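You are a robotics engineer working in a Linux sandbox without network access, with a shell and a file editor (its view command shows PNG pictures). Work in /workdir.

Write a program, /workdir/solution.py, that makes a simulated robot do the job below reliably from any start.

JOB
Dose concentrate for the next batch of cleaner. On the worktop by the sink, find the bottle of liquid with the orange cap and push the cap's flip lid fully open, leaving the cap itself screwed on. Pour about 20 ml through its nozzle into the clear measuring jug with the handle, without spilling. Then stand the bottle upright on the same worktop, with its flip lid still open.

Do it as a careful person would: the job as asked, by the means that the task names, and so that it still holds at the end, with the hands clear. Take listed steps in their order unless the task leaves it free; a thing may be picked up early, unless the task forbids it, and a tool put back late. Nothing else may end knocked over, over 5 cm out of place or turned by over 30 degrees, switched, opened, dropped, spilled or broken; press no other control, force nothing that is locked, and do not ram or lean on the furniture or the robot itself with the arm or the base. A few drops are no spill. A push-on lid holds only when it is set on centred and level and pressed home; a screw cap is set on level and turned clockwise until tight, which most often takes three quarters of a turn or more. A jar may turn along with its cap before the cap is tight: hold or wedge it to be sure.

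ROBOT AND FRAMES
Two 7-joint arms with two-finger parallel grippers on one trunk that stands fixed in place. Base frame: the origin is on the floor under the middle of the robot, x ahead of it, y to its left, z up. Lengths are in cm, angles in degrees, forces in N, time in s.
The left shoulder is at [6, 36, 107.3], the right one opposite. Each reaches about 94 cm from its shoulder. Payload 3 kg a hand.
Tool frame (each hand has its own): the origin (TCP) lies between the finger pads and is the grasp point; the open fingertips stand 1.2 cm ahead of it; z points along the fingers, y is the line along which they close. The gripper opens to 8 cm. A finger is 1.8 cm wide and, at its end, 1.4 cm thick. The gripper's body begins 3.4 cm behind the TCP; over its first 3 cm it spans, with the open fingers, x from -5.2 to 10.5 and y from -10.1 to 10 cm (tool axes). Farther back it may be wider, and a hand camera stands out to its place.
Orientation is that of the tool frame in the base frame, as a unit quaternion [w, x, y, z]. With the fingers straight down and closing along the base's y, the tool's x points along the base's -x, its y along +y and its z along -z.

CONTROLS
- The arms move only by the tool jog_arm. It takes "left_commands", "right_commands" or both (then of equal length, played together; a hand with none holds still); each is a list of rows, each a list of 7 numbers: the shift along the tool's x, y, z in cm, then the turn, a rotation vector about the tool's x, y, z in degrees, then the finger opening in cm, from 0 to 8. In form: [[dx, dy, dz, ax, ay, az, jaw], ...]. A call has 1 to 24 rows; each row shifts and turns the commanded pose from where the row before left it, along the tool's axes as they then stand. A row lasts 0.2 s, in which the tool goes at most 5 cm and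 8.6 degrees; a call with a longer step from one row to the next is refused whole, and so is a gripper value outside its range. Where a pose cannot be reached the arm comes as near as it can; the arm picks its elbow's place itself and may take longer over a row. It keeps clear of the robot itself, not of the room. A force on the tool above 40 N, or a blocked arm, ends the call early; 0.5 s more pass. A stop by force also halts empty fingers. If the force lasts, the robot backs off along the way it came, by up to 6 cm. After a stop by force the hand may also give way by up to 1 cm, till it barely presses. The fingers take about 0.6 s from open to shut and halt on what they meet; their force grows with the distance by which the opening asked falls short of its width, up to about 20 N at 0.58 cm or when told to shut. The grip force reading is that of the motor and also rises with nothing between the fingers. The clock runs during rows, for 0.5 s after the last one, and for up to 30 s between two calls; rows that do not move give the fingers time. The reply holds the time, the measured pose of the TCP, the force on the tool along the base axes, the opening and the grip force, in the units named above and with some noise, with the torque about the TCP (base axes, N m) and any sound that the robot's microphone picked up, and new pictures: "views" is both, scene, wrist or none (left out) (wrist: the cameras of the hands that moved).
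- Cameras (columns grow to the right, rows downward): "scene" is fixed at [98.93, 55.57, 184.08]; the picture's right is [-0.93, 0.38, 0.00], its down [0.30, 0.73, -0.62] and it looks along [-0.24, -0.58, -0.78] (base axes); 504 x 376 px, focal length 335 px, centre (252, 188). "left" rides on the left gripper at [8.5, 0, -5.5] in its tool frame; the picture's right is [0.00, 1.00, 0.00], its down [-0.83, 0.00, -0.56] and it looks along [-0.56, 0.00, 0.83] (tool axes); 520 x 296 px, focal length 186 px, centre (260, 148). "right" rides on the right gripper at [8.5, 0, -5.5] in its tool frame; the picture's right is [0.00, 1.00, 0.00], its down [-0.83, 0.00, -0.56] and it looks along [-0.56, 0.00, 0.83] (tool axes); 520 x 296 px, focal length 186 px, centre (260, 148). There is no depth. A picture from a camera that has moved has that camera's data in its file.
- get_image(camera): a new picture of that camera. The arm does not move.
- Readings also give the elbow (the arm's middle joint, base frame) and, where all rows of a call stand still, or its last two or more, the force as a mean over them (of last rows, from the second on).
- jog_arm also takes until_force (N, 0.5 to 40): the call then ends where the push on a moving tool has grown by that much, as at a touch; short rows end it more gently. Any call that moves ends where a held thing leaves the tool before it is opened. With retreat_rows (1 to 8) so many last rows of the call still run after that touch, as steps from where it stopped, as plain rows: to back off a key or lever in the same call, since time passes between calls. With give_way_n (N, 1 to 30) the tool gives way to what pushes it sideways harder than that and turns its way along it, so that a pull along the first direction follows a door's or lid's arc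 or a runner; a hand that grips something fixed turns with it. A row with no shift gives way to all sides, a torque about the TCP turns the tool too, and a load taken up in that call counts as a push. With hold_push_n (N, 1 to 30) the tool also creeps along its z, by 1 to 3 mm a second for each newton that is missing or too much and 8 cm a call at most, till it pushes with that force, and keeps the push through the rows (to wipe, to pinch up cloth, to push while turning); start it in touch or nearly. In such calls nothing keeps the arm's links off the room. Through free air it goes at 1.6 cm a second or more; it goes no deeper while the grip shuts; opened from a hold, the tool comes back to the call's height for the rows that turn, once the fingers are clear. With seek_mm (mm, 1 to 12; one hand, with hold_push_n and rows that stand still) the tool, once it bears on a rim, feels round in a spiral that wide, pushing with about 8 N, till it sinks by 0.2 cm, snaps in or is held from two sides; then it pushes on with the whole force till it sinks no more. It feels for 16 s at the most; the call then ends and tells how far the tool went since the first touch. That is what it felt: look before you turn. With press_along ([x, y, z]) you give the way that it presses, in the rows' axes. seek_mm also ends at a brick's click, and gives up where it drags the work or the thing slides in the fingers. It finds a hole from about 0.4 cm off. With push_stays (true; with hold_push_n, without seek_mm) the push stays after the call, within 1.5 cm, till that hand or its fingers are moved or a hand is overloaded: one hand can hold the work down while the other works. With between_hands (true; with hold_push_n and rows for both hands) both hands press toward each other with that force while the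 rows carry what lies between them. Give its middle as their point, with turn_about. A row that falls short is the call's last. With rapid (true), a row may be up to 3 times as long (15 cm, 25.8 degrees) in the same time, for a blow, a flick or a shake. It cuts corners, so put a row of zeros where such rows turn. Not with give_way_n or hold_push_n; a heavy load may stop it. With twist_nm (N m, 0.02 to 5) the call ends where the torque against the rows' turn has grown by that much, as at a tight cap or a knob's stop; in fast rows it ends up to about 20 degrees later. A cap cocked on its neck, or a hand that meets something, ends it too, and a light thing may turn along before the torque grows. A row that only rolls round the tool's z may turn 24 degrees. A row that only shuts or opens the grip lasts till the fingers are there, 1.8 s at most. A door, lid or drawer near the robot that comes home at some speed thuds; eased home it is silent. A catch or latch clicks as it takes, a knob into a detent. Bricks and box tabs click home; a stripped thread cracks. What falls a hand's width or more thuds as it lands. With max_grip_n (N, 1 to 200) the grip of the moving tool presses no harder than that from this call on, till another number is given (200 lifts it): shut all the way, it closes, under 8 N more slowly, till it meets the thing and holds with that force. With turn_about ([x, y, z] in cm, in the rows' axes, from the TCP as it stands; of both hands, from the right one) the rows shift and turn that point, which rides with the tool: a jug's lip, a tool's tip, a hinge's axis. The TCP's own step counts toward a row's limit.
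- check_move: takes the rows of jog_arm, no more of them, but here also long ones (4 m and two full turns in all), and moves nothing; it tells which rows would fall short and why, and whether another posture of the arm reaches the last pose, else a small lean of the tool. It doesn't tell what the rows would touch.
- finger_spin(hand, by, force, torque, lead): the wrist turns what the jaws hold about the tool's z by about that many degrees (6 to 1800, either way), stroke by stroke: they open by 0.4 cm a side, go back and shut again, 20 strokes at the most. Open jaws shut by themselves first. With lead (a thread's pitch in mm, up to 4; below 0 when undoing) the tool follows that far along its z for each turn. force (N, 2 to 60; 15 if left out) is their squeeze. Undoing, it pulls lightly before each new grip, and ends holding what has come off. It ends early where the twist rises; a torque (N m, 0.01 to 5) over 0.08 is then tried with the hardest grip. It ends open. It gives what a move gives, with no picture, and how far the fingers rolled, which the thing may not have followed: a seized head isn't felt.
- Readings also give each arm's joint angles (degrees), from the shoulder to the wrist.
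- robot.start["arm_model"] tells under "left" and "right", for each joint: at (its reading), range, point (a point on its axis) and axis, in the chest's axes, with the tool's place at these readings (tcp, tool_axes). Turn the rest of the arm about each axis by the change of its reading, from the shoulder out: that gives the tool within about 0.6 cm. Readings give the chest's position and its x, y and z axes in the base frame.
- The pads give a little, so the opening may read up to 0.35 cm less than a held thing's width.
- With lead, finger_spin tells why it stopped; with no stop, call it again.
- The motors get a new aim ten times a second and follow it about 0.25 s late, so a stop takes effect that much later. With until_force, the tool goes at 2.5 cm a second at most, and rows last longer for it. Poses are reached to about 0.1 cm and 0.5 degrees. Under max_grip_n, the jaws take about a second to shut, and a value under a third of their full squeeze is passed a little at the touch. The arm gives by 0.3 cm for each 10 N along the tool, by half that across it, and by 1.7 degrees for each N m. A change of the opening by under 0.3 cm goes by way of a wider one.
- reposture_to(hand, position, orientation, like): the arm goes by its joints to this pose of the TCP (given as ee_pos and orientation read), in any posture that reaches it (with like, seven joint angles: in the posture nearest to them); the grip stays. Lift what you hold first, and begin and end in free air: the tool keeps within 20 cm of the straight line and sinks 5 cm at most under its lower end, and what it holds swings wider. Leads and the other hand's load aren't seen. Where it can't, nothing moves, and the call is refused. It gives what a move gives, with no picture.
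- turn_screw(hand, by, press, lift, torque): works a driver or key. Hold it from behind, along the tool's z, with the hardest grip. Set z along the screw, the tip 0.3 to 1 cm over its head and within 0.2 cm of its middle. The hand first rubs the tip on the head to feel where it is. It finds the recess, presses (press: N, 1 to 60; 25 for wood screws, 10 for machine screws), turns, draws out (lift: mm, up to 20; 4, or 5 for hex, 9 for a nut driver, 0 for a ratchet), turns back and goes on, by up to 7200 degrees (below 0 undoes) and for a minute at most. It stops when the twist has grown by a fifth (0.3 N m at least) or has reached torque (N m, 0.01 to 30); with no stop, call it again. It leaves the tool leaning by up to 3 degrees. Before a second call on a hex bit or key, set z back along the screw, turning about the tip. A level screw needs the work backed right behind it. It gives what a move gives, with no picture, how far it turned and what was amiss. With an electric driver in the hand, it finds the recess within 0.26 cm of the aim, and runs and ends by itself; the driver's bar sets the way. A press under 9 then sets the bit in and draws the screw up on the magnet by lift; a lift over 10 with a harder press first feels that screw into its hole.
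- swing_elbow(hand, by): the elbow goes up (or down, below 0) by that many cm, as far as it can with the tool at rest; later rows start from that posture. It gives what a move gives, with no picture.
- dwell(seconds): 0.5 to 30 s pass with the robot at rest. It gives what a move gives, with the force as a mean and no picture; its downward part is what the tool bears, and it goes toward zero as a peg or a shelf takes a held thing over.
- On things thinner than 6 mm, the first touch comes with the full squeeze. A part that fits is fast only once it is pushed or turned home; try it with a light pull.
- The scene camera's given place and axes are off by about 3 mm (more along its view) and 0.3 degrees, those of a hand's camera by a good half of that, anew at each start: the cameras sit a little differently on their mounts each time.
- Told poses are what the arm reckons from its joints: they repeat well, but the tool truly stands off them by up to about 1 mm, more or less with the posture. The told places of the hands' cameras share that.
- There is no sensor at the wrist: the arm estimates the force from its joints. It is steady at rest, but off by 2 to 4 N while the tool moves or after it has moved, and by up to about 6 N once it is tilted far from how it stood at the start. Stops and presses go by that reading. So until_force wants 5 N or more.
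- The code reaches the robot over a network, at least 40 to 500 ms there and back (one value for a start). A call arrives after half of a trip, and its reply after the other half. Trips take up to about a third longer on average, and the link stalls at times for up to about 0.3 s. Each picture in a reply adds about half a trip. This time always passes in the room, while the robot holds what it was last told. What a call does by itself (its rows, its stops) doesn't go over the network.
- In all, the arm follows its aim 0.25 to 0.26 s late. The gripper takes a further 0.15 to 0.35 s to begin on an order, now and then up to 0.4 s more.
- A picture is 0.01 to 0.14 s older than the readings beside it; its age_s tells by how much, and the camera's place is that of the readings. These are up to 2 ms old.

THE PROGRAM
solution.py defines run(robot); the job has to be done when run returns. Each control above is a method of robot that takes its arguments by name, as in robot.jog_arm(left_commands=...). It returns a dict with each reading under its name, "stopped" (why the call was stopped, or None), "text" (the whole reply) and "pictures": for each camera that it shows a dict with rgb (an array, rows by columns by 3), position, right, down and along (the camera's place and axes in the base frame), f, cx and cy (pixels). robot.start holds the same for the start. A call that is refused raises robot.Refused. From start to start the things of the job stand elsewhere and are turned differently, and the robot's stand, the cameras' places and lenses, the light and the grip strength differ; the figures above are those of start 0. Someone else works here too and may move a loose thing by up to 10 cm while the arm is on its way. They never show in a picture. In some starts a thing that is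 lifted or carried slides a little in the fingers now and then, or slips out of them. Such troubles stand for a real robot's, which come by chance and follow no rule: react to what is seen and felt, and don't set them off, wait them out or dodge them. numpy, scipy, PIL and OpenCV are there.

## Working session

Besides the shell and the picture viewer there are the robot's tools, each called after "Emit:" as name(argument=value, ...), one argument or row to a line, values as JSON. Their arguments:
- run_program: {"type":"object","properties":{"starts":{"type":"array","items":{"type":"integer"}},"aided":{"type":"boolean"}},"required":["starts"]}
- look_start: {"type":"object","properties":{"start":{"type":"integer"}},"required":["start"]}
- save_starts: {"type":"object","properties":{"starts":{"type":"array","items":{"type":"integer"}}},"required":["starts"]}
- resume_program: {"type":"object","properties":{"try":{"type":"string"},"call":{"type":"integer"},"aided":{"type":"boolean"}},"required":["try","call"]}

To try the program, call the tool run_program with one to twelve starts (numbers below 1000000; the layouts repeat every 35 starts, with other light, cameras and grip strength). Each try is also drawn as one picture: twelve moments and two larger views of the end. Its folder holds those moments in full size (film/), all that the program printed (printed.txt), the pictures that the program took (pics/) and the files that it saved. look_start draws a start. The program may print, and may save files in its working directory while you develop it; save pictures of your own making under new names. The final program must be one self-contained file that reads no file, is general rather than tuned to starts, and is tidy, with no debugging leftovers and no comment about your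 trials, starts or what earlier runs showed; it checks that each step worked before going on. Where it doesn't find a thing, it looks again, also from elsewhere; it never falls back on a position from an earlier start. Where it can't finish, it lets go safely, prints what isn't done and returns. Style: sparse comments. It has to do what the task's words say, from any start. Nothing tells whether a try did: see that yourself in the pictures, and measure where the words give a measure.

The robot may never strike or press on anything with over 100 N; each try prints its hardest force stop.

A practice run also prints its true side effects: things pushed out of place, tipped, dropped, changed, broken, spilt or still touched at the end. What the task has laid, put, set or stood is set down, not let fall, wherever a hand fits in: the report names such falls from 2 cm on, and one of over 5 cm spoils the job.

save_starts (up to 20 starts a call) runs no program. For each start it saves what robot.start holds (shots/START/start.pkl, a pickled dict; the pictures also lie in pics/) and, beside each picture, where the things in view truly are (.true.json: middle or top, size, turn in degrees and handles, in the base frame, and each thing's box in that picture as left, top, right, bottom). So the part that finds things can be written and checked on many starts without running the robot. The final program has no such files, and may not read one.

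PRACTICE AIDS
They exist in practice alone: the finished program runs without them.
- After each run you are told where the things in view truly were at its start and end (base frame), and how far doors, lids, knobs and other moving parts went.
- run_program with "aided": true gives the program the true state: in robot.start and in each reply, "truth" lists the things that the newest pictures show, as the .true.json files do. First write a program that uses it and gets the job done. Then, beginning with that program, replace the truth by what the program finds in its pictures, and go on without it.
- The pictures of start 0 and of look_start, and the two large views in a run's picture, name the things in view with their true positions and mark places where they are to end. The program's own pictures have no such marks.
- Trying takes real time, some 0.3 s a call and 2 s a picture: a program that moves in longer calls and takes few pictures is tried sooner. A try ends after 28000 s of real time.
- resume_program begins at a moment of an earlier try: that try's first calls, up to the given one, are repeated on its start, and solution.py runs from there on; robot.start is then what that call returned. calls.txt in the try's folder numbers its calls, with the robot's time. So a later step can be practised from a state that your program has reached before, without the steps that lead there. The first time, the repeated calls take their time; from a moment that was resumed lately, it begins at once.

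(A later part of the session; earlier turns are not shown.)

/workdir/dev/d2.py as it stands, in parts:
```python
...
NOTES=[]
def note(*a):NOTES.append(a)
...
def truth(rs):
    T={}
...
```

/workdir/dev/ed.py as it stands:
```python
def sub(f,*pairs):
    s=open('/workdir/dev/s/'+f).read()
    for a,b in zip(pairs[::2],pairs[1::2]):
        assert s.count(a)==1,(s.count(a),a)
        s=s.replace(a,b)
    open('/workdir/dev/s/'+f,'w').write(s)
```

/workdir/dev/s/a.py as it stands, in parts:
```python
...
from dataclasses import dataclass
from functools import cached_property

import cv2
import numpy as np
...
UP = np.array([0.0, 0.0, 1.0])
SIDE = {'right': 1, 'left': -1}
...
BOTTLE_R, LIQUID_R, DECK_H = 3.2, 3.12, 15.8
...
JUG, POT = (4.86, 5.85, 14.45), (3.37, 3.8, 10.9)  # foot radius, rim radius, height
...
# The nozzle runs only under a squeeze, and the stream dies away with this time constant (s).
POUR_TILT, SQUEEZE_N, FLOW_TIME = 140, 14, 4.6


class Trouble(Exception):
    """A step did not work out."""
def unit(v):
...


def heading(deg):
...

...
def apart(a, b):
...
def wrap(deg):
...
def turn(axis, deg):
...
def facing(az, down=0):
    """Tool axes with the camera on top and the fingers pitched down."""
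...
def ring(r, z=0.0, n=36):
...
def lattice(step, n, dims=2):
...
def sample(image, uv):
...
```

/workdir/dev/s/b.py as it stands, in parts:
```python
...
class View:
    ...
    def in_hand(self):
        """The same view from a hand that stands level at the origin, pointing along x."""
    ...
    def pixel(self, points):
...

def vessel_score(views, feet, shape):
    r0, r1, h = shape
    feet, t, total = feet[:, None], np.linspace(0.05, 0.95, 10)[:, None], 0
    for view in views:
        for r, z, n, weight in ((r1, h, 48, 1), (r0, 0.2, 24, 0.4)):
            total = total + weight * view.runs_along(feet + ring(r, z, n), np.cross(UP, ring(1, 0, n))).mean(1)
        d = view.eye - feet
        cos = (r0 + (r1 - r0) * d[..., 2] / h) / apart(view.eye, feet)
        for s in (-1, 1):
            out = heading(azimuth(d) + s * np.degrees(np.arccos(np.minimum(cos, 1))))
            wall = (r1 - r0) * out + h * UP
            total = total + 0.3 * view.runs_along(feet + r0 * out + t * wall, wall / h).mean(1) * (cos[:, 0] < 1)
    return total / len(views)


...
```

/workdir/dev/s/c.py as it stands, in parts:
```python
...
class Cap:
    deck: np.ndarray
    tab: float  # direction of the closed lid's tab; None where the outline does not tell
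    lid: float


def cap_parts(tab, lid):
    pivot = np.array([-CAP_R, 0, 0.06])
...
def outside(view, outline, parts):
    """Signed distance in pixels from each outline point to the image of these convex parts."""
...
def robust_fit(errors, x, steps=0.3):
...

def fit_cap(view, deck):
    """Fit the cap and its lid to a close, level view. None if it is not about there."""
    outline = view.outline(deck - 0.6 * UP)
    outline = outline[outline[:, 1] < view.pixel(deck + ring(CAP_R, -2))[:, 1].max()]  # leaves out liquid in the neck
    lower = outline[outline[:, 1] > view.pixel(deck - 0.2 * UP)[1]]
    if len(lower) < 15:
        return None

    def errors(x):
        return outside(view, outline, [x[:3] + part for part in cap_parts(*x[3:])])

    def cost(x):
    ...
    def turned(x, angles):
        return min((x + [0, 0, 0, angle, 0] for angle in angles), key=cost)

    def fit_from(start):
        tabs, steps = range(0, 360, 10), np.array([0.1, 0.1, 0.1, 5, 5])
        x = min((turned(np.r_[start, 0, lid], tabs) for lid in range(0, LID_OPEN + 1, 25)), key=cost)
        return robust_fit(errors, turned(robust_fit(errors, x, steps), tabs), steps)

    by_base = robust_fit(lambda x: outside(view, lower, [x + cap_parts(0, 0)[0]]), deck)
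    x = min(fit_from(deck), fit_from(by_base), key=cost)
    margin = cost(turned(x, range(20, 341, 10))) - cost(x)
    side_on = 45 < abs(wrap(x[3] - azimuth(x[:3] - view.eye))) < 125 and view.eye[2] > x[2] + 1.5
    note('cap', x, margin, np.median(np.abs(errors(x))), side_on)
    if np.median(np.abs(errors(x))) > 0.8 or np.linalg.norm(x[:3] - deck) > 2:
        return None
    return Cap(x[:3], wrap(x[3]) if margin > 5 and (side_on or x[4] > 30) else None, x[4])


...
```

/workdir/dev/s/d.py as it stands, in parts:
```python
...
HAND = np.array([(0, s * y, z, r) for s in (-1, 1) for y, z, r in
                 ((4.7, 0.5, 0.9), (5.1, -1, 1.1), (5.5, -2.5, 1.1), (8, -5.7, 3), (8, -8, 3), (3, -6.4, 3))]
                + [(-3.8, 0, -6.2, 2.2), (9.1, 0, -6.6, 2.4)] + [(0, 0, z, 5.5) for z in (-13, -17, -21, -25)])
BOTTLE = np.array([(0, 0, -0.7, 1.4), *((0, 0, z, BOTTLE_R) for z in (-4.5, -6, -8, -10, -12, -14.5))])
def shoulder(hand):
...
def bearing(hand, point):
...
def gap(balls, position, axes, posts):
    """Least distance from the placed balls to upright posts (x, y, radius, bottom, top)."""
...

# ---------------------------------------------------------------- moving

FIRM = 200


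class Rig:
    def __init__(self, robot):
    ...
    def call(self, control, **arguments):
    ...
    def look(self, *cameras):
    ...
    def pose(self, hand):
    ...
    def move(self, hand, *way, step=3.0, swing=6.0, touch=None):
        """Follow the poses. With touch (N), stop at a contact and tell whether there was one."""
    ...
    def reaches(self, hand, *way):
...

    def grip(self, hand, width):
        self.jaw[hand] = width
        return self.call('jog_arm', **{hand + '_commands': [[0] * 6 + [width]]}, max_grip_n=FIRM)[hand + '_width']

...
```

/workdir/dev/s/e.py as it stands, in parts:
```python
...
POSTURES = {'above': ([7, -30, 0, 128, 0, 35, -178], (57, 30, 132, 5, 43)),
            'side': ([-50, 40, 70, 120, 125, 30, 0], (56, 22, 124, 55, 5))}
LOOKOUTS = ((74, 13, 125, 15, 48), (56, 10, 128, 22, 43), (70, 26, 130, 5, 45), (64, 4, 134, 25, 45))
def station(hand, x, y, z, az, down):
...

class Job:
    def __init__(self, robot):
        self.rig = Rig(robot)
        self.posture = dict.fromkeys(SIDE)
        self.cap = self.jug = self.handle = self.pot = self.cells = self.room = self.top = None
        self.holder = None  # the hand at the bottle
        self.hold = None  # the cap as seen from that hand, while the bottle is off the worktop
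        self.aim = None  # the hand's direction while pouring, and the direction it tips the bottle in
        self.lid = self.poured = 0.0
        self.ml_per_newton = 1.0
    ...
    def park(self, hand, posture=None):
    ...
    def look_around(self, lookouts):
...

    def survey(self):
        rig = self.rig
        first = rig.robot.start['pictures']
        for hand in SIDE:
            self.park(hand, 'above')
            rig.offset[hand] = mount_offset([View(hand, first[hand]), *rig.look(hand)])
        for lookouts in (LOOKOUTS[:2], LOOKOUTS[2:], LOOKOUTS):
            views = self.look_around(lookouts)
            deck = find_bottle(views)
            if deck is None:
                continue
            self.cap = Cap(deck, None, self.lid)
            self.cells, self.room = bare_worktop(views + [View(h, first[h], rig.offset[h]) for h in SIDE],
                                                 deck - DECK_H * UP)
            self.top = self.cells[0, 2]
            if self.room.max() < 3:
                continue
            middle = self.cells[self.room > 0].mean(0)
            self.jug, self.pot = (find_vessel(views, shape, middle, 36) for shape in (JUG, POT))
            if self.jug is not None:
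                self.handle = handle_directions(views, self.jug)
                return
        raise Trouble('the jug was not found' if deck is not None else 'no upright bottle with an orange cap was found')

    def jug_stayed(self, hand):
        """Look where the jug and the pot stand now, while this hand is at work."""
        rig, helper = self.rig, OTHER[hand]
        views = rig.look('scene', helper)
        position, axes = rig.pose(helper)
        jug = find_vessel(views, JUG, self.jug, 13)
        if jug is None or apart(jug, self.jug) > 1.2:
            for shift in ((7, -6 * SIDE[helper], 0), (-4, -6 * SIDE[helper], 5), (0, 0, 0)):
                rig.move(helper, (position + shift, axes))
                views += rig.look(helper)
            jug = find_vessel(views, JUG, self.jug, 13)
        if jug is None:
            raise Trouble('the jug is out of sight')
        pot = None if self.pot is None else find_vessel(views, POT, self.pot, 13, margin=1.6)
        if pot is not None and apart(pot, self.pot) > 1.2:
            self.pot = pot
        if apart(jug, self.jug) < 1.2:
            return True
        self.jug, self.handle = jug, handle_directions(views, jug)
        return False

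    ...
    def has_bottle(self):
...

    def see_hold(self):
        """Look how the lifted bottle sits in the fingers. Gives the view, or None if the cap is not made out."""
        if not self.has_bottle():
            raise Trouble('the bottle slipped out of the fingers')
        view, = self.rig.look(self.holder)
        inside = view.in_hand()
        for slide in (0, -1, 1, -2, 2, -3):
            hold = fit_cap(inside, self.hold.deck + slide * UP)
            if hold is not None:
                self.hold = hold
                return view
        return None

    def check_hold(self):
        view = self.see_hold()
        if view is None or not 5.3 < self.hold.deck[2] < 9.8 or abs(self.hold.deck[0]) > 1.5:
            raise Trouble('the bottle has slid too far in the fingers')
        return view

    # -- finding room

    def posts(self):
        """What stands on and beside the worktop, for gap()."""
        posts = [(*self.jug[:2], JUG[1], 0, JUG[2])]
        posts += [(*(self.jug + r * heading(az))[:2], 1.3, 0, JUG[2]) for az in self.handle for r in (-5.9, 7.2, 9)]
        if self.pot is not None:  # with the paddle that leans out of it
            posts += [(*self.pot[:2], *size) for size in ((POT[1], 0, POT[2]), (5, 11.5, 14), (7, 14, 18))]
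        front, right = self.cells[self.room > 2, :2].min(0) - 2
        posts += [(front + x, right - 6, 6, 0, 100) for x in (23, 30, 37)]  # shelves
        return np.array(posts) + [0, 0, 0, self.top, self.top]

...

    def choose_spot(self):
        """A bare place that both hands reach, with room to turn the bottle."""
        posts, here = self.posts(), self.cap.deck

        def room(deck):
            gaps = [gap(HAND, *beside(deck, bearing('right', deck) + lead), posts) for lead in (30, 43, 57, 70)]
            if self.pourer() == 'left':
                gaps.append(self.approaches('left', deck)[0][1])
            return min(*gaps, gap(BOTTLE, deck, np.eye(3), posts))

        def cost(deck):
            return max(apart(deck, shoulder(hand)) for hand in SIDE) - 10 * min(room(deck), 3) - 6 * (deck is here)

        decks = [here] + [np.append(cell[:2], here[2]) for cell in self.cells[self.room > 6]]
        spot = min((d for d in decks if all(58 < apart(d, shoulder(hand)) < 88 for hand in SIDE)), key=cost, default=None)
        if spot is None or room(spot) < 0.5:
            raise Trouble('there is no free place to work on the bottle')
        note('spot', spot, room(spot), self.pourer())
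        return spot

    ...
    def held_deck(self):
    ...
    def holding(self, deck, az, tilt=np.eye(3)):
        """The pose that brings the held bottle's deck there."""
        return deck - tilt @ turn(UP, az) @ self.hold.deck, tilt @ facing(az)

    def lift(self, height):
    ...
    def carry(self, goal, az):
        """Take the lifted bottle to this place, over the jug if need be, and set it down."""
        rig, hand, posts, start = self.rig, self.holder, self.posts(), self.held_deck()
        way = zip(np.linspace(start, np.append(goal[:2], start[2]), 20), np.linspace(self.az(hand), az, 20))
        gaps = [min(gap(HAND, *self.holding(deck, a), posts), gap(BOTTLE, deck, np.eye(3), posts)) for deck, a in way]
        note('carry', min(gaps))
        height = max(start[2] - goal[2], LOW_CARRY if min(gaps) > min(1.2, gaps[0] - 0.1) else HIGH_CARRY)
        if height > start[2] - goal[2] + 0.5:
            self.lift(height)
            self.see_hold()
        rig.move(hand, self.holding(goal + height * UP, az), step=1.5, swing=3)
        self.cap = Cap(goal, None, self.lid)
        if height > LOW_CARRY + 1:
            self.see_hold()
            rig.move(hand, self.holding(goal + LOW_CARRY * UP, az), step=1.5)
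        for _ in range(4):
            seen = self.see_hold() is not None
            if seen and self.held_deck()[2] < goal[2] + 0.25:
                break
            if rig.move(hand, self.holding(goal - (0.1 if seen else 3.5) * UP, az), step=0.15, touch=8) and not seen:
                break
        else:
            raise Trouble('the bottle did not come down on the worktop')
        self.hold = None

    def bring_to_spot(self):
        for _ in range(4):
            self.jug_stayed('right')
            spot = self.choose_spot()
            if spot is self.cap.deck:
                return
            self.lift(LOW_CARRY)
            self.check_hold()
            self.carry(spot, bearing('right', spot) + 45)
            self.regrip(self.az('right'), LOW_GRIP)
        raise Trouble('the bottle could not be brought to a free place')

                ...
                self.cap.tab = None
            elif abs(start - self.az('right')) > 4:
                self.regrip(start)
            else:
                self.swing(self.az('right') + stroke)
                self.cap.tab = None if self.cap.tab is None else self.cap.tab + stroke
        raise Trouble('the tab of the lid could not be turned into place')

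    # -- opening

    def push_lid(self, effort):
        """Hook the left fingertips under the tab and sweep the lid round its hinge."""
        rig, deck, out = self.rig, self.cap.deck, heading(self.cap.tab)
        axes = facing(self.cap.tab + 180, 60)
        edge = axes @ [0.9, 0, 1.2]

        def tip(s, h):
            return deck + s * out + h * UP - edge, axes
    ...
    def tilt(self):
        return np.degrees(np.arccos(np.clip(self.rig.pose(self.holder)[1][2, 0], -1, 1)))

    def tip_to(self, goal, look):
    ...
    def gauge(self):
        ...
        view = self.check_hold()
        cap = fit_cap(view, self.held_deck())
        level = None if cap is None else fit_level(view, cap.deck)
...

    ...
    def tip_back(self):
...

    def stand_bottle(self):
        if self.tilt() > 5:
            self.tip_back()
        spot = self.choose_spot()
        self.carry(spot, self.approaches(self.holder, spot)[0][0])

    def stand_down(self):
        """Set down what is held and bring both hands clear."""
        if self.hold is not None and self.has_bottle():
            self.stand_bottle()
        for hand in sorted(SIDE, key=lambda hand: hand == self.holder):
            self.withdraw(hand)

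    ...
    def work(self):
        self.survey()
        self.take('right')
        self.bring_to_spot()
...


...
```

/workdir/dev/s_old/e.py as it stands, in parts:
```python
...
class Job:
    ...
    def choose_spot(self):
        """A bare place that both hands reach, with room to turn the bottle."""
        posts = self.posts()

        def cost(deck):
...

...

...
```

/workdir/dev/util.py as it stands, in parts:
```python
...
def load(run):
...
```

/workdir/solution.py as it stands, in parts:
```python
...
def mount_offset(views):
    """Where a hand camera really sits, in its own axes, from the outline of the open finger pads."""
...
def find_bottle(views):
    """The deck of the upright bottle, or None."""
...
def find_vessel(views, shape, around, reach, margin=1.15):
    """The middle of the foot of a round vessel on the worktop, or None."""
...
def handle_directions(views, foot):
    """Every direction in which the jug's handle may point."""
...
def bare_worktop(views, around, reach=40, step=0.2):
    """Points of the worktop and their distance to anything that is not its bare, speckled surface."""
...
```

```bash
cd /workdir/dev; rm -rf s_old; cp -r s s_old; python - <<'E'
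from ed import sub
sub('c.py',
"""    lid: float

""","""    lid: float
    lean: float = 0.0  # away from the camera

""",
'''def fit_cap(view, deck):
    """Fit the cap and its lid to a close, level view. None if it is not about there."""''',
'''def fit_cap(view, deck, lean=None):
    """Fit the cap and its lid to a close, level view, and its lean if one is guessed. None if it is not about there."""''',
"""        return outside(view, outline, [x[:3] + part for part in cap_parts(*x[3:])])
""","""        tilt = turn(view.axes[0], x[5])
        return outside(view, outline, [x[:3] + part @ tilt for part in cap_parts(*x[3:5])])
""",
"[0, 0, 0, angle, 0]","[0, 0, 0, angle, 0, 0]",
"np.array([0.1, 0.1, 0.1, 5, 5])","np.array([0.1, 0.1, 0.1, 5, 5, 0 if lean is None else 3])",
"np.r_[start, 0, lid]","np.r_[start, 0, lid, lean or 0]",
"else None, x[4])","else None, *x[4:])")
sub('b.py',
"""def vessel_score(""",'''def fallen_score(views, decks, axes):
    """The same bottle on its side, pointing along these axes."""
    probes = [(-0.7, 0, 0.3), (-0.7, 0.8, 0.3), (-1.1, 2, -0.3), (1.2, 0.5, -0.3), (-3, 2, 0.1), (-17.5, 2, -0.1)]
    probes += [(x, BOTTLE_R + s * d, -s / 15) for x in np.linspace(-4.5, -14.5, 5) for s in (-1, 1) for d in (0.3, 0.8, 1.6)]
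    along, aside, weight = np.array([(x, s * y, w / 2) for x, y, w in probes for s in (-1, 1)]).T[..., None]
    total = 0
    for view in views:
        across = unit(np.cross(decks - view.eye, axes))
        total = total + sample(view.orange, view.pixel(decks[:, None] + along * axes[:, None] + aside * across[:, None]))
    return (total @ weight)[:, 0] / len(views)


def find_fallen(views, around, reach):
    """The deck of the bottle lying on the worktop and the direction it points in, or None."""
    decks, azs = around + lattice(1, reach), np.arange(0, 360, 10)
    decks = decks[np.argsort(-sum(sample(view.orange, view.pixel(decks)) for view in views))[:400]]
    for step in (0.3, 0.1, 0):
        score = np.array([fallen_score(views, decks, heading(az) + 0 * decks) for az in azs])
        i, j = np.unravel_index(score.argmax(), score.shape)
        decks, azs = decks[j] + lattice(step, 5), azs[i] + 8 * step * np.arange(-5, 6)
    note('fallen', decks[0], azs[0], score.max())
    return (decks[0], azs[0]) if score.max() > 0.4 else None


def vessel_score(''')
E
cat > t19.py <<'E'
from d2 import *
def views(d,calls):
    out=[]
    for c in calls:
        r=pickle.load(open(f'/workdir/runs/{d}/r{c:03d}.pkl','rb'))
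        out+=[View(k,p,r['offset'][k]) for k,p in r['pictures'].items()]
    return out
def calls(d,a,n): return [c for c in (int(f[-7:-4]) for f in sorted(glob.glob(f'/workdir/runs/{d}/r*.pkl'))) if c>=a][:n]
if __name__=='__main__':
  for d,cs,reach in (('021_start1',calls('021_start1',151,7),40),('021_start10',calls('021_start10',105,7),40),('023_start10',[3],30),('023_start10',[6],30),('021_start10',calls('021_start10',6,7),40),('021_start2',calls('021_start2',6,7),40)):
    t=time.time();find_fallen(views(d,cs),np.array([76,-15,94.2]),reach);print(d,NOTES[-1],time.time()-t)
E
python t19.py
cat > t20.py <<'E'
from t19 import *
from multiprocessing import Pool
def one(d):
    out=[];hold=None
    for c in calls(d,0,999):
        r=pickle.load(open(f'/workdir/runs/{d}/r{c:03d}.pkl','rb')); h=list(r['pictures'])[0]
        if h=='scene':continue
        T=truth([r])
        if not 5<r[h+'_width']<6.5 or r[h+'_ee_pos'][2]<101 or 'orange cap' not in T:continue
        lid=T.get('flip lid of the concentrate bottle')
        if lid is None or lid['now']<90:continue
        w,x,y,z=r[h+'_orientation'];A=Rotation.from_quat([x,y,z,w]).as_matrix();M=facing(0)@A.T
        ax=unit(np.array(T['orange cap']['centre'])-T['concentrate bottle']['centre'])
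        dk=M@(np.array(T['orange cap']['centre'])+0.5*ax-r[h+'_ee_pos']);a=M@ax
        v=views(d,[c])[0].in_hand()
        if hold is None or r[h+'_ee_pos'][2]<102: hold=Cap(dk,None,150,0)
        t=time.time()
        for slide in (0,-1,1,-2,2,-3):
            f=fit_cap(v,hold.deck+slide*UP,hold.lean)
            if f:hold=f;break
        out.append([c,slide,*(hold.deck-dk),hold.lean,np.degrees(np.arctan2(a[0],a[2])),hold.lid,NOTES[-1][3],time.time()-t])
    return np.array(out)
ds=['021_start5','021_start12','021_start2','018_start3']
with Pool(4) as p:
    for d,o in zip(ds,p.map(one,ds)):
        print(d,len(o),'maxabs deck',np.abs(o[:,2:5]).max(0),'lean err',(o[:,5]-o[:,6]).mean().round(2),np.abs(o[:,5]-o[:,6]).max().round(2),'lid',o[:,7].min().round(),o[:,7].max().round(),'err',o[:,8].max().round(2),'t',o[:,9].mean().round(1))
        print(o[(np.abs(o[:,6])>2.5)|(o[:,1]!=0)][:6])
E
python t20.py
```

```text
021_start1 ('fallen', array([85.4, -2.2, 94.2]), np.float64(347.6), np.float64(0.7413048977135555)) 0.6015849113464355
021_start10 ('fallen', array([86.8,  1.7, 94.2]), np.float64(-4.0), np.float64(0.7953257803167659)) 0.5389409065246582
023_start10 ('fallen', array([86.5,  1.6, 94.2]), np.float64(-4.0), np.float64(0.8484225500108247)) 0.08227658271789551
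023_start10 ('fallen', array([86.7,  1.1, 94.2]), np.float64(-6.4), np.float64(0.749375743670195)) 0.08515214920043945
021_start10 ('fallen', array([ 76.9, -15.5,  94.2]), np.float64(80.8), np.float64(0.2788641858414242)) 0.5820839405059814
021_start2 ('fallen', array([ 91.6, -26. ,  94.2]), np.float64(315.2), np.float64(0.2684386208476055)) 0.5604133605957031
021_start5 23 maxabs deck [0.17 0.15 0.12] lean err -0.02 1.16 lid 149.0 150.0 err 0.52 t 1.4
[[205.     0.    -0.04  -0.05  -0.02  -8.32  -8.09 149.45   0.39   0.87]
 [208.     0.    -0.07   0.    -0.11  -8.46  -8.17 149.27   0.3    0.88]
 [210.     0.    -0.05   0.01   0.01  -8.43  -7.58 149.31   0.3    0.86]
 [212.     0.    -0.1    0.05   0.    -8.64  -7.48 149.16   0.25   0.81]
 [214.     0.    -0.04   0.15   0.08  -8.62  -8.28 149.22   0.27   0.86]]
021_start12 23 maxabs deck [0.11 0.1  0.11] lean err -0.09 0.93 lid 149.0 151.0 err 0.41 t 1.4
[[203.     0.    -0.05   0.07  -0.09  -2.63  -2.86 150.38   0.39   1.57]
 [204.     0.    -0.05   0.07  -0.09  -2.64  -2.76 150.38   0.38   1.52]
 [206.     0.    -0.07   0.05   0.04  -6.28  -5.46 149.76   0.41   1.35]
 [209.     0.     0.04  -0.02   0.07  -6.32  -6.06 149.77   0.28   1.4 ]
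 [211.     0.    -0.02   0.03  -0.01  -6.66  -6.26 149.6    0.41   1.42]
 [213.     0.    -0.03   0.03   0.03  -6.37  -6.19 149.88   0.33   1.11]]
021_start2 13 maxabs deck [0.09 0.1  0.1 ] lean err 0.09 0.77 lid 150.0 150.0 err 0.29 t 1.5
[]
018_start3 22 maxabs deck [0.08 0.08 0.15] lean err -0.21 1.19 lid 149.0 150.0 err 0.34 t 1.2
[]
```

```bash
cd /workdir/dev; python - <<'E'
from ed import sub
sub('a.py',"from functools import cached_property\n","from functools import cached_property\nfrom itertools import product\n",
"""POUR_TILT, SQUEEZE_N, FLOW_TIME = 140, 14, 4.6
""","""POUR_TILT, SQUEEZE_N, FLOW_TIME = 140, 14, 4.6
FIRM, GENTLE = 200, 3  # grip limits in N; the gentle one presses nothing out
""")
sub('c.py',
"""        tabs, steps = range(0, 360, 10), np.array([0.1, 0.1, 0.1, 5, 5, 0 if lean is None else 3])
""","""        tabs = range(0, 360, 10)
""",
"""        return robust_fit(errors, turned(""","""        steps = np.array([0.1, 0.1, 0.1, 5, 5, 3 * (lean is not None and x[4] > 90)])
        return robust_fit(errors, turned(""")
sub('d.py',"""FIRM = 200


""","",
"""# ---------------------------------------------------------------- moving
""",'''def spare_reach(hand, position, axes):
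    x, y, z = (shoulder(hand) - position) @ axes
    return 71 - np.hypot(np.hypot(x, y) - 8.8, z + 20.7)


def above(hand, pose, height):
    """The pose raised, and drawn in as far as the arm's length demands."""
    position, axes = pose[0] + height * UP, pose[1]
    return position - max(3 - spare_reach(hand, position, axes), 0) * heading(bearing(hand, position)), axes


# ---------------------------------------------------------------- moving
''',
"def grip(self, hand, width):","def grip(self, hand, width, newtons=FIRM):",
"[[0] * 6 + [width]]}, max_grip_n=FIRM)","[[0] * 6 + [width]]}, max_grip_n=newtons)")
s=open('s/e.py').read()
def rep(a,b,new):
    global s
    i=s.index(a); j=s.index(b,i); s=s[:i]+new+s[j:]
rep("    def survey(self):","    def jug_stayed",'''    def survey(self):
        """Find the worktop, the jug and the bottle. If the bottle has fallen over, tell how it lies."""
        rig = self.rig
        first = rig.robot.start['pictures']
        for hand in SIDE:
            self.park(hand, 'above')
            rig.offset[hand] = mount_offset([View(hand, first[hand]), *rig.look(hand)])
        for lookouts in (LOOKOUTS[:2], LOOKOUTS[2:], LOOKOUTS):
            views, missing = self.look_around(lookouts), 'bottle with the orange cap'
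            fallen = None if self.top is None else find_fallen(views, self.cells.mean(0) + BOTTLE_R * UP, 40)
            deck = fallen[0] if fallen else find_bottle(views)
            if deck is None:
                continue
            cells, room = bare_worktop(views + [View(h, first[h], rig.offset[h]) for h in SIDE],
                                       deck - (BOTTLE_R if fallen else DECK_H) * UP)
            if room.max() < 6:
                continue
            self.cells, self.room, self.top, missing = cells, room, cells[0, 2], 'jug'
            jug, self.pot = (find_vessel(views, shape, cells[room > 0].mean(0), 36) for shape in (JUG, POT))
            if jug is not None:
                self.jug, self.handle = jug, handle_directions(views, jug)
                self.cap = Cap(np.append(deck[:2], self.top + DECK_H) if fallen else deck, None, self.lid)
                return fallen
        raise Trouble(f'the {missing} was not found on the worktop')

''')
rep("    def see_hold(self):","    # -- finding room",'''    def see_hold(self):
        """Look how the lifted bottle sits in the fingers. Gives the view, or None if the cap is not made out."""
        if not self.has_bottle():
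            raise Trouble('the bottle slipped out of the fingers')
        view, = self.rig.look(self.holder)
        inside = view.in_hand()
        for slide in (0, 1, -1, 2, -2, -3):
            hold = fit_cap(inside, self.hold.deck + slide * UP, self.hold.lean)
            if hold is not None and between_fingers(hold) and abs(hold.lid - self.hold.lid) < 25:
                self.hold = hold
                return view
        return None

    def check_hold(self):
        view = self.see_hold()
        if view is None or not 5.3 < self.hold.deck[2] < 9.8:
            raise Trouble('the bottle has slid too far in the fingers')
        return view

''')
open('s/e.py','w').write(s)
sub('e.py',
"""class Job:
""",'''def spin(hand, start, end, down):
    """Poses, high over the worktop, that turn the wrist outward between these angles."""
    return [station(hand, 57, 30, 128, 7 - angle, down) for angle in np.linspace(start, end, 3)]


def between_fingers(hold):
    x, y, z = hold.deck @ turn([0, 1, 0], hold.lean)
    return abs(x) < 1.5 and abs(y) < 0.6 and z > 4.5 and abs(hold.lean) < 18


class Job:
''',
"""        front, right = self.cells[self.room > 2, :2].min(0) - 2
""","""        front, right = self.corner()
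""",
"""    def posts(self):
""","""    def corner(self):
        return self.cells[self.room > 2, :2].min(0) - 2

    def posts(self):
""",
"    def choose_spot(self):","    def choose_spot(self, here=None):",
"        posts, here = self.posts(), self.cap.deck\n","        posts = self.posts()\n",
"""        decks = [here] + [np.append(cell[:2], here[2]) for cell in self.cells[self.room > 6]]
""","""        decks = [np.append(cell[:2], self.cap.deck[2]) for cell in self.cells[self.room > 6]]
        if here is not None and here[0] > self.corner()[0] + 5:
            decks.append(here)
""",
"""            spot = self.choose_spot()
            if spot is""","""            spot = self.choose_spot(self.cap.deck)
            if spot is""",
"""        return deck - tilt @ turn(UP, az) @ self.hold.deck, tilt @ facing(az)
""","""        axes = tilt @ facing(az, -self.hold.lean)
        return deck - axes @ facing(0).T @ self.hold.deck, axes
""",
"""        return np.degrees(np.arccos(np.clip(self.rig.pose(self.holder)[1][2, 0], -1, 1)))
""","""        axis = self.rig.pose(self.holder)[1] @ facing(0, -self.hold.lean)[2]
        return np.degrees(np.arccos(np.clip(axis[2], -1, 1)))
""",
"fit_cap(view, self.held_deck())","fit_cap(view, self.held_deck(), lean=0)",
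"""    def stand_bottle(self):
        if self.tilt() > 5:
            self.tip_back()
        spot = self.choose_spot()
""","""    def stand_bottle(self, here):
        if self.posture[self.holder] is None:
            self.park(self.holder, 'side')
        elif self.tilt() > 25:
            self.tip_back()
        spot = self.choose_spot(here)
""",
"""            self.stand_bottle()
        for hand""","""            self.stand_bottle(self.cap.deck)
        for hand""",
"""            self.stand_bottle()
        hand =""","""            self.stand_bottle(self.cap.deck)
        hand =""",
"""        self.survey()
        self.take""","""        for _ in range(4):
            fallen = self.survey()
            if not fallen:
                break
            self.pick_up(*fallen)
            self.stand_down()
        else:
            raise Trouble('the fallen bottle could not be stood up')
        self.take""",
"""    # -- opening
""",'''    # -- after a fall

    def fallen_grasps(self, deck, az):
        """Ways to take the lying bottle from above and raise its cap end, best first."""
        along, posts, ways = heading(az), self.posts(), []
        heel, tilt = deck - DECK_H * along - BOTTLE_R * UP, turn(heading(az - 90), 25)
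        for hand, below, roll, lean in product(SIDE, (5.7, 7, 8.5, 11, 14), (0, -12, 12, -24, 24), (0, -8, 8)):
            axes = turn(along, roll) @ facing(az, 90 - lean)
            near, grasp = ((deck - below * along - back * axes[:, 2], axes) for back in (5, 0.5))
            raised = heel + tilt @ (grasp[0] - heel), tilt @ axes
            way_in = [above(hand, near, 12), above(hand, near, 6), near, grasp]
            way_out = [raised, *(above(hand, raised, h) for h in (6, 12, 18))] if below < 9 - lean / 3 else []
            room = min(gap(HAND, *pose, posts) for pose in way_in + way_out)
            spare = min(spare_reach(hand, *pose) for pose in way_in + way_out)
            cost = 0.03 * abs(roll) + 0.1 * abs(lean) + 0.2 * abs(below - 7) - min(room, 2.5) - 5 * bool(way_out)
            if room > 0.3 and spare > 0:
                ways.append((cost, hand, way_in, way_out, lean))
        return [way[1:] for way in sorted(ways, key=lambda way: way[0])]

    def pick_up(self, deck, az):
        """Stand the lying bottle up or, where there is no room for that, draw it into the open."""
        rig = self.rig
        for hand, way_in, way_out, lean in self.fallen_grasps(deck, az):
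            angle = (SIDE[hand] * (bearing(hand, way_in[-1][0]) - az) + 45) % 360 - 45
            way_in = spin(hand, 0, angle, 90) + way_in
            way_out = way_out and way_out + spin(hand, angle, 250, 65) + [station(hand, *POSTURES['side'][1])]
            if rig.reaches(hand, *way_in, *way_out):
                break
        else:
            raise Trouble('neither hand can get at the fallen bottle')
        (near, axes), grasp = way_in[-2:]
        note('pickup', hand, grasp[0], axes[:, 2], lean, angle, len(way_out))
        self.posture[hand] = None
        rig.move(hand, *way_in[:-3])
        again = find_fallen(rig.look(hand), deck, 12)
        if again is None or apart(again[0], deck) > 1.5 or abs(wrap(again[1] - az)) > 8:
            raise Trouble('the bottle does not lie where it did')
        rig.move(hand, *way_in[-3:-1], step=1.5)
        expected = facing(0) @ axes.T @ (deck - near)
        hold = fit_cap(rig.look(hand)[0].in_hand(), expected, lean) or Cap(expected, None, self.lid, lean)
        aside = axes[:, 1] * (expected - hold.deck)[1] * [1, 1, 0]
        self.holder = hand
        rig.move(hand, (grasp[0] + aside, axes), step=0.5)
        for width in (2 * BOTTLE_R + 0.4, 2 * BOTTLE_R - 0.1, 0):
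            rig.grip(hand, width, GENTLE)
        note('pinch', rig.now[hand + '_grip_force'])
        if not way_out:
            rig.move(hand, (grasp[0] + self.way_into_open(deck, az, grasp), axes), step=0.3)
            return
        rig.move(hand, (way_out[0][0] + aside, way_out[0][1]), step=0.4)
        self.hold = Cap(facing(0) @ axes.T @ (deck - grasp[0]), None, hold.lid, lean)
        self.see_hold()
        rig.grip(hand, 0)  # the nozzle is above the liquid now
        rig.move(hand, *way_out[1:], step=2)
        self.posture[hand] = 'side'
        self.see_hold()
        self.stand_bottle(None)

    def way_into_open(self, deck, az, grasp):
        posts, lying = self.posts(), turn(heading(az + 90), 90)

        def worth(shift):
            room = min(gap(HAND, grasp[0] + k * shift, grasp[1], posts) for k in (0.3, 0.6, 1))
            edge = (deck + shift - DECK_H / 2 * heading(az))[0] - self.corner()[0]
            return gap(BOTTLE, deck + shift, lying, posts) - 0.3 * shift[0] + 20 * min(room, edge - 8, 0)

        return max(ring(7, n=16), key=worth)

    # -- opening
''')
E
cat > mky.py <<'E'
"""resume harness: python mky.py RUN CALL [extra.py]; the start pictures and worktop height are given"""
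import sys,glob
d=sys.argv[1]
s=''.join(open(x).read() for x in sorted(glob.glob('/workdir/dev/s/[a-z].py')))
s+='''
_init = Job.__init__
def init(self, robot):
    _init(self, robot)
    rig = self.rig
    pics = {}
    for h in SIDE:
        rig.grip(h, 8)
        self.park(h, 'above')
        rig.move(h, station(h, 60, 25, 132, 5, 70))
        pics[h] = rig.call('get_image', camera=h)['pictures'][h]
    robot.start['pictures'] = pics
    self.top, self.cells, self.lid = 91, np.array([[72, -8, 91.]]), 150
Job.__init__ = init
'''
for f in sys.argv[2:]: s+=open(f).read()
open('/workdir/solution.py','w').write(s)
E
python mky.py 021_start10; python -m py_compile ../solution.py
```

```text
(no output)
```

Emit:
resume_program(
  try="021_start10",
  call=102,
  aided=true,
)

```text
start 10: the program ran to its end; ended at 291 s after 103 calls; force stops 0; side effects: concentrate bottle tipped; concentrate bottle was dropped, not set down; picture: runs/025_start10/film.png
truly, at the start (base frame, cm): flip lid of the concentrate bottle middle [76.0, -19.4, 107.3], turned to -0.0 degrees (shut 0.0, open 150.0); concentrate bottle middle [76.0, -19.4, 98.8], turned 155.0 degrees; measuring jug middle [74.1, 13.2, 98.2], turned -2.0 degrees; right sink unit worktop top [90.8, -14.2, 91.0], turned -90.0 degrees; orange cap middle [76.0, -19.4, 106.3], turned 155.0 degrees
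truly, at the end (base frame, cm): flip lid of the concentrate bottle middle [86.7, -0.6, 94.8], turned to 150.0 degrees (shut 0.0, open 150.0); concentrate bottle middle [78.5, 2.4, 94.1], turned 86.0 degrees; measuring jug middle [74.1, 13.2, 98.2], turned -2.0 degrees; right sink unit worktop top [90.8, -14.2, 91.0], turned -90.0 degrees
truly, parts that move: flip lid of the concentrate bottle turns from 0 (shut) to 150 (open) degrees: -0 at the start, -0 to 150 on the way, 150 at the end; flip lid of the empty stock bottle turns from 0 (shut) to 150 (open) degrees: -0 at the start, -0 to -0 on the way, -0 at the end
Trouble: neither hand can get at the fallen bottle.
Trouble: neither hand can get at the fallen bottle.
Trouble: neither hand can get at the fallen bottle.
Trouble: neither hand can get at the fallen bottle.
Trouble: neither hand can get at the fallen bottle.
Not done: 0.0 ml are poured, not about 20; the bottle was not seen standing open at the end.
```

```bash
cd /workdir/dev; grep -E "^(fallen|vessel|handle|check)" ../runs/025_start10/log.txt | head -8 | cut -c1-250; cat > t21.py <<'E'
from d2 import *
j=Job.__new__(Job); j.jug,j.pot,j.handle,j.top=np.array([72.6,13.2,91]),np.array([91.9,-15,91]),[-6,-3,0,3],91; j.cells=np.array([[60,-45,91]]); j.room=np.array([3])
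deck,az=np.array([86.8,1.7,94.2]),-4
along,posts=heading(az),j.posts()
heel, tilt = deck - DECK_H * along - BOTTLE_R * UP, turn(heading(az - 90), 25)
for hand,below,roll,lean in (('right',5.7,24,8),('right',5.7,24,0),('right',5.7,12,8),('left',5.7,24,8),('right',14,24,0)):
    axes = turn(along, roll) @ facing(az, 90 - lean)
    near, grasp = ((deck - below * along - back * axes[:, 2], axes) for back in (5, 0.5))
    raised = heel + tilt @ (grasp[0] - heel), tilt @ axes
    w=[above(hand, near, 12), above(hand, near, 6), near, grasp,raised, *(above(hand, raised, h) for h in (6, 12, 18))]
    print(hand,below,roll,lean,np.array([gap(HAND,*p,posts) for p in w]),np.array([spare_reach(hand,*p) for p in w]))
E
python t21.py
```

```text
fallen [86.8  1.7 94.2] -4.0 0.79
vessel [72.75 13.14 90.85] 0.59 0.21
vessel [ 91.95 -15.16  90.85] 1.07 0.28
handle 0.0 0.27
fallen [86.9   1.7  94.05] -4.0 0.79
vessel [72.73 13.29 90.7 ] 0.57 0.21
vessel [ 92.03 -15.21  90.7 ] 1.04 0.27
handle 0.0 0.25
right 5.7 24 8 [ 6.7   3.28  2.22  1.09 -2.5   1.95  6.17 10.63] [2.89 2.98 2.8  1.76 9.11 8.68 7.7  6.16]
right 5.7 24 0 [ 6.72  2.46  2.54  1.09 -1.95  2.02  6.17 10.39] [ 2.73  2.89 -0.25 -0.64  7.49  6.85  5.67  3.98]
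right 5.7 12 8 [ 6.66  3.43  0.41 -0.63 -3.7   1.37  5.44 11.08] [ 2.74  2.9   0.41 -0.11  7.85  7.26  6.11  4.44]
left 5.7 24 8 [ 5.83 -0.17  2.22  1.09 -2.5   1.95  6.17 11.65] [ 2.45  2.72 -4.33 -3.59  5.16  4.44  3.22  2.9 ]
right 14 24 0 [ 6.23  1.46 -0.51 -3.07 -1.7  -0.41  2.08  8.06] [ 4.47  6.07  7.15  6.72 14.01 13.68 12.73 11.19]
```

```bash
cd /workdir/dev; python - <<'E'
from ed import sub
sub('e.py',
"""        along, posts, ways = heading(az), self.posts(), []
        heel, tilt = deck - DECK_H * along - BOTTLE_R * UP, turn(heading(az - 90), 25)
""","""        along, tilt, posts, ways = heading(az), turn(heading(az - 90), 17), self.posts(), []
""",
"""            raised = heel + tilt @ (grasp[0] - heel), tilt @ axes
""","""            raised = grasp[0] + (DECK_H - below) * (tilt @ along)[2] / axes[2, 2] * axes[:, 2], tilt @ axes
""",
"(6, 12, 18))] if below","(3, 6, 12, 18))] if below",
"""        self.see_hold()
        rig.grip(hand, 0)  # the nozzle is above the liquid now
""","""        self.see_hold()
        note('raised', self.tilt(), self.hold)
        if rig.now[hand + '_width'] < 2 * BOTTLE_R - 0.35 or self.tilt() > 78:
            self.hold = None
            raise Trouble('the nozzle did not rise clear of the liquid')
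        rig.grip(hand, 0)
""")
E
python mky.py 021_start10
```

```text
(no output)
```

Emit:
resume_program(
  try="021_start10",
  call=102,
  aided=true,
)

```text
start 10: the program ran to its end; ended at 293 s after 103 calls; force stops 0; side effects: concentrate bottle tipped; concentrate bottle was dropped, not set down; picture: runs/026_start10/film.png
truly, at the start (base frame, cm): flip lid of the concentrate bottle middle [76.0, -19.4, 107.3], turned to -0.0 degrees (shut 0.0, open 150.0); concentrate bottle middle [76.0, -19.4, 98.8], turned 155.0 degrees; measuring jug middle [74.1, 13.2, 98.2], turned -2.0 degrees; right sink unit worktop top [90.8, -14.2, 91.0], turned -90.0 degrees; orange cap middle [76.0, -19.4, 106.3], turned 155.0 degrees
truly, at the end (base frame, cm): flip lid of the concentrate bottle middle [86.7, -0.6, 94.8], turned to 150.0 degrees (shut 0.0, open 150.0); concentrate bottle middle [78.5, 2.4, 94.1], turned 86.0 degrees; measuring jug middle [74.1, 13.2, 98.2], turned -2.0 degrees; right sink unit worktop top [90.8, -14.2, 91.0], turned -90.0 degrees
truly, parts that move: flip lid of the concentrate bottle turns from 0 (shut) to 150 (open) degrees: -0 at the start, -0 to 150 on the way, 150 at the end; flip lid of the empty stock bottle turns from 0 (shut) to 150 (open) degrees: -0 at the start, -0 to -0 on the way, -0 at the end
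Trouble: neither hand can get at the fallen bottle.
Trouble: neither hand can get at the fallen bottle.
Trouble: neither hand can get at the fallen bottle.
Trouble: neither hand can get at the fallen bottle.
Trouble: neither hand can get at the fallen bottle.
Not done: 0.0 ml are poured, not about 20; the bottle was not seen standing open at the end.
```

```bash
cd /workdir/dev; f=../runs/026_start10/log.txt; n=$(grep -n "^fallen" $f | head -1 | cut -d: -f1); sed -n "$n,$((n+44))p" $f | grep -v "T steel" | cut -c1-190
```

```text
fallen [86.8  1.8 94.2] -3.2 0.79
vessel [72.7  13.2  90.85] 0.59 0.2
vessel [ 91.9  -15.1   90.85] 1.05 0.28
handle 0.0 0.27
TROUBLE neither hand can get at the fallen bottle
  > 26 190.5 jog_ r [ 57. -30. 132.] q [   9  -31   -2  131   -5   32 -175] el 139 F [0.6, 0.9, -1.6] w 7.98
  > 27 191.4 jog_ l [ 57.  30. 132.] q [   9  -31   -2  131   -5   32 -175] el 139 F [0.4, 0.5, 2.7] w 8.01
  > 28 192.4 jog_ r [ 57. -30. 132.] q [   9  -31   -2  131   -4   32 -176] el 139 F [0.0, 1.7, -1.1] w 7.98
  > 30 193.7 jog_ l [ 57.  30. 132.] q [   9  -31   -2  131   -5   33 -175] el 139 F [0.2, 0.1, 2.6] w 8.01
  > 32 196.7 jog_ r [ 74.  -13.2 125.1] q [  15    7    4   99   -6   32 -172] el 138 F [-1.3, 1.2, -1.0] w 7.98
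  > 34 198.5 jog_ r [ 56.  -10.2 127.8] q [  17  -22    9  130   -2   25 -173] el 140 F [-1.7, 0.4, -0.6] w 7.98
  > 36 201.4 jog_ r [ 57.  -29.8 131.9] q [   8  -31   -1  132   -4   32 -175] el 139 F [-0.3, 1.0, -2.3] w 7.98
  > 38 203.6 jog_ l [ 74.   12.9 125. ] q [  15    8    4   99   -6   32 -172] el 137 F [-0.7, 2.3, 0.8] w 8.01
  > 40 205.4 jog_ l [ 56.   10.1 127.9] q [  18  -22    9  130   -1   24 -173] el 140 F [0.2, 0.2, 0.8] w 8.01
  > 42 207.5 jog_ l [ 56.9  29.9 132.1] q [   9  -31   -1  131   -4   33 -175] el 139 F [0.2, 1.1, 1.4] w 8.01
fallen [86.9   1.8  94.05] -4.0 0.78
vessel [72.66 13.24 90.85] 0.6 0.2
vessel [ 91.96 -15.06  90.85] 1.06 0.27
handle 0.0 0.24
TROUBLE neither hand can get at the fallen bottle
  > 45 215.1 jog_ r [ 57.  -29.9 132. ] q [   8  -31   -1  131   -4   33 -175] el 139 F [-0.8, 1.9, -1.5] w 7.98
  > 46 215.9 jog_ l [ 57.1  29.9 132. ] q [   9  -30   -1  131   -4   33 -175] el 139 F [0.6, 1.0, 1.7] w 8.01
  > 47 217.5 jog_ r [ 57.  -30.1 132. ] q [   8  -31   -1  131   -4   33 -176] el 139 F [-0.7, 3.1, -1.6] w 7.98
  > 49 218.6 jog_ l [ 57.   30.1 132.1] q [   9  -31   -2  131   -4   33 -175] el 139 F [1.2, 0.7, 1.9] w 8.01
  > 51 221.6 jog_ r [ 73.9 -13.  125.2] q [  14    7    5   99   -6   31 -172] el 138 F [-0.9, 1.6, -2.0] w 7.98
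  > 53 224.2 jog_ r [ 56.1  -9.8 128. ] q [  19  -21    8  129   -3   25 -172] el 140 F [-1.4, 0.4, 0.4] w 7.98
  > 55 226.2 jog_ r [ 57.  -30.1 132. ] q [   9  -31   -2  132   -4   32 -176] el 139 F [-1.4, 2.0, -2.4] w 7.98
  > 57 229.2 jog_ l [ 74.  13. 125.] q [  14    7    5  100   -7   31 -172] el 138 F [-0.5, 0.6, 1.4] w 8.01
  > 59 231.8 jog_ l [ 56.   10.  128.2] q [  19  -22    8  129   -2   26 -173] el 140 F [-0.7, 2.2, 2.6] w 8.01
  > 61 233.8 jog_ l [ 57.  30. 132.] q [   8  -31   -1  131   -3   32 -176] el 139 F [1.2, 0.6, 0.5] w 8.01
fallen [86.9   1.7  94.05] -4.0 0.79
vessel [72.71 13.23 90.85] 0.59 0.22
vessel [ 91.91 -15.07  90.85] 1.04 0.27
handle 0.0 0.25
TROUBLE neither hand can get at the fallen bottle
  > 64 240.5 jog_ r [ 57. -30. 132.] q [   8  -31   -1  131   -4   33 -175] el 139 F [-0.7, 1.1, -1.8] w 7.98
  > 65 241.3 jog_ l [ 57.  30. 132.] q [   8  -31   -1  131   -3   32 -176] el 139 F [1.6, 1.4, 0.7] w 8.01
  > 66 242.3 jog_ r [ 57. -30. 132.] q [   9  -31   -2  132   -4   32 -176] el 139 F [-0.6, 0.6, -2.3] w 7.98
  > 68 243.4 jog_ l [ 57.  30. 132.] q [   8  -31   -1  131   -3   32 -176] el 139 F [1.3, 1.3, 1.1] w 8.01
  > 70 246.4 jog_ r [ 74.  -13.2 125. ] q [  14    7    5   99   -7   32 -172] el 138 F [0.3, 1.7, -1.1] w 7.98
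  > 72 249.2 jog_ r [ 56.1  -9.9 127.9] q [  19  -21    8  129   -3   25 -173] el 140 F [-1.3, 0.7, -0.9] w 7.98
  > 74 251.2 jog_ r [ 57.  -30.  131.9] q [  10  -31   -2  131   -5   33 -175] el 139 F [-1.6, 2.0, -0.6] w 7.98
  > 76 254.2 jog_ l [ 74.   13.2 125.1] q [  13    7    6   99   -7   32 -171] el 138 F [-0.2, -0.1, 2.5] w 8.01
  > 78 256.8 jog_ l [ 56.1  10.  127.9] q [  18  -21    9  129   -2   25 -174] el 140 F [0.1, 0.8, 1.7] w 8.01
  > 80 258.8 jog_ l [ 56.9  30.  132. ] q [   8  -31   -1  132   -4   32 -176] el 139 F [1.0, 0.9, 1.4] w 8.01
```

```bash
cd /workdir/dev; cat > t21.py <<'E'
from d2 import *
j=Job.__new__(Job); j.jug,j.pot,j.handle,j.top=np.array([72.7,13.2,91]),np.array([91.9,-15,91]),[-6,-3,0,3],91; j.cells=np.array([[60,-45,91]]); j.room=np.array([3])
deck,az=np.array([86.8,1.8,94.2]),-3.2
along,posts=heading(az),j.posts()
tilt = turn(heading(az - 90), 17)
for hand,below,roll,lean in (('right',5.7,24,8),('right',5.0,24,8),('right',5.7,24,0),('right',7,24,8)):
    axes = turn(along, roll) @ facing(az, 90 - lean)
    near, grasp = ((deck - below * along - back * axes[:, 2], axes) for back in (5, 0.5))
    raised = grasp[0] + (DECK_H - below) * (tilt @ along)[2] / axes[2, 2] * axes[:, 2], tilt @ axes
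    w=[above(hand, near, 12), above(hand, near, 6), near, grasp,raised, *(above(hand, raised, h) for h in (3,6, 12, 18))]
    print(hand,below,roll,lean,np.array([gap(HAND,*p,posts) for p in w]),np.array([spare_reach(hand,*p) for p in w]))
print(len(j.fallen_grasps(deck,az)))
from t19 import views,calls
print(handle_directions(views('026_start10',calls('026_start10',13,7)),j.jug))
E
python t21.py; grep -c "^check" ../runs/026_start10/log.txt
```

```text
right 5.7 24 8 [ 6.64  3.35  2.13  1.11 -0.01  1.21  3.67  4.9   8.17] [2.89 2.97 2.7  1.68 6.53 6.34 6.   4.93 3.35]
right 5.0 24 8 [6.44 3.06 2.47 1.05 0.48 1.71 3.94 4.34 7.99] [2.86 2.96 2.07 1.05 5.97 5.77 5.43 4.35 2.99]
right 5.7 24 0 [6.77 2.56 2.56 1.07 0.83 2.02 3.41 4.32 8.68] [ 2.72  2.88 -0.38 -0.74  4.13  3.85  3.44  2.98  2.86]
right 7 24 8 [ 7.03  3.91  1.31  0.12 -0.83  0.37  2.99  5.84  8.78] [2.93 3.   3.87 2.84 7.56 7.38 7.06 6.02 4.44]
0
[  0.   3. 357.]
0
```

```bash
cd /workdir/dev; python - <<'E'
s=open('s/e.py').read()
i=s.index("        for hand, below, roll, lean in product("); j=s.index("        return [way[1:]")
s=s[:i]+'''        for hand, below, roll, lean in product(SIDE, (5.3, 7, 8.5, 11, 14), (0, -12, 12, -24, 24), (0, -8, 4, 8)):
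            axes = turn(along, roll) @ facing(az, 90 - lean)
            near, grasp = ((deck - below * along - back * axes[:, 2], axes) for back in (5, 0.5))
            rise = (DECK_H - below) * (tilt @ along)[2]
            raised = grasp[0] + np.append(-6 * axes[:2, 2], rise), tilt @ axes
            way_in = [above(hand, near, 12), above(hand, near, 6), near, grasp]
            way_out = [raised, *(above(hand, raised, height) for height in (3, 6, 12, 18))]
            if below > 9 - lean / 3 or room(hand, way_out) < 0.3:
                way_out = []
            spare = room(hand, way_in + way_out)
            cost = 0.03 * abs(roll) + 0.1 * abs(lean) + 0.2 * abs(below - 7) - min(spare, 2.5) - 5 * bool(way_out)
            if spare > 0.3:
                ways.append((cost, hand, way_in, way_out, lean))
'''+s[j:]
s=s.replace('''self.posts(), []
        for hand, below,''','''self.posts(), []

        def room(hand, way):
            return min(min(gap(HAND, *pose, posts), spare_reach(hand, *pose)) for pose in way)

        for hand, below,''')
open('s/e.py','w').write(s)
E
python t21.py | tail -2; python mky.py 021_start10; python -m py_compile ../solution.py
```

```text
3
[  0.   3. 357.]
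```

Emit:
resume_program(
  try="021_start10",
  call=102,
  aided=true,
)

```text
start 10: the program ran to its end; ended at 771 s after 366 calls; force stops 0; side effects: spilled 4 ml or g; concentrate bottle was dropped, not set down; something was spilt; concentrate bottle was let fall 9 cm into its place; picture: runs/027_start10/film.png
truly, at the start (base frame, cm): flip lid of the concentrate bottle middle [76.0, -19.4, 107.3], turned to -0.0 degrees (shut 0.0, open 150.0); concentrate bottle middle [76.0, -19.4, 98.8], turned 155.0 degrees; measuring jug middle [74.1, 13.2, 98.2], turned -2.0 degrees; right sink unit worktop top [90.8, -14.2, 91.0], turned -90.0 degrees; orange cap middle [76.0, -19.4, 106.3], turned 155.0 degrees
truly, at the end (base frame, cm): flip lid of the concentrate bottle middle [66.8, -1.8, 107.0], turned to 150.0 degrees (shut 0.0, open 150.0); concentrate bottle middle [65.6, 0.6, 98.8], turned -153.0 degrees; measuring jug middle [74.1, 13.2, 98.2], turned -1.0 degrees; right sink unit worktop top [90.8, -14.2, 91.0], turned -90.0 degrees; orange cap middle [65.6, 0.6, 106.3], turned -153.0 degrees; batch pad middle [77.0, -31.0, 91.4], turned -90.0 degrees; stirring paddle middle [91.9, -17.0, 100.1], turned 0.0 degrees
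truly, parts that move: flip lid of the concentrate bottle turns from 0 (shut) to 150 (open) degrees: -0 at the start, -0 to 150 on the way, 150 at the end; flip lid of the empty stock bottle turns from 0 (shut) to 150 (open) degrees: -0 at the start, -0 to -0 on the way, -0 at the end; top right sink unit drawer slides from 0 (shut) to 475 (open) mm: 0 at the start, 0 to 0 on the way, 0 at the end; second right sink unit drawer slides from 0 (shut) to 475 (open) mm: 0 at the start, 0 to 0 on the way, 0 at the end
Trouble: stopped in row 9 (right hand): the held thing left the tool; the commanded pose is now the measured one.
Trouble: stopped in row 9 (right hand): the held thing left the tool; the commanded pose is now the measured one.
Trouble: the bottle slipped out of the fingers.
Done: 19.7 ml poured, and the bottle stands with its lid at 150 degrees.
```

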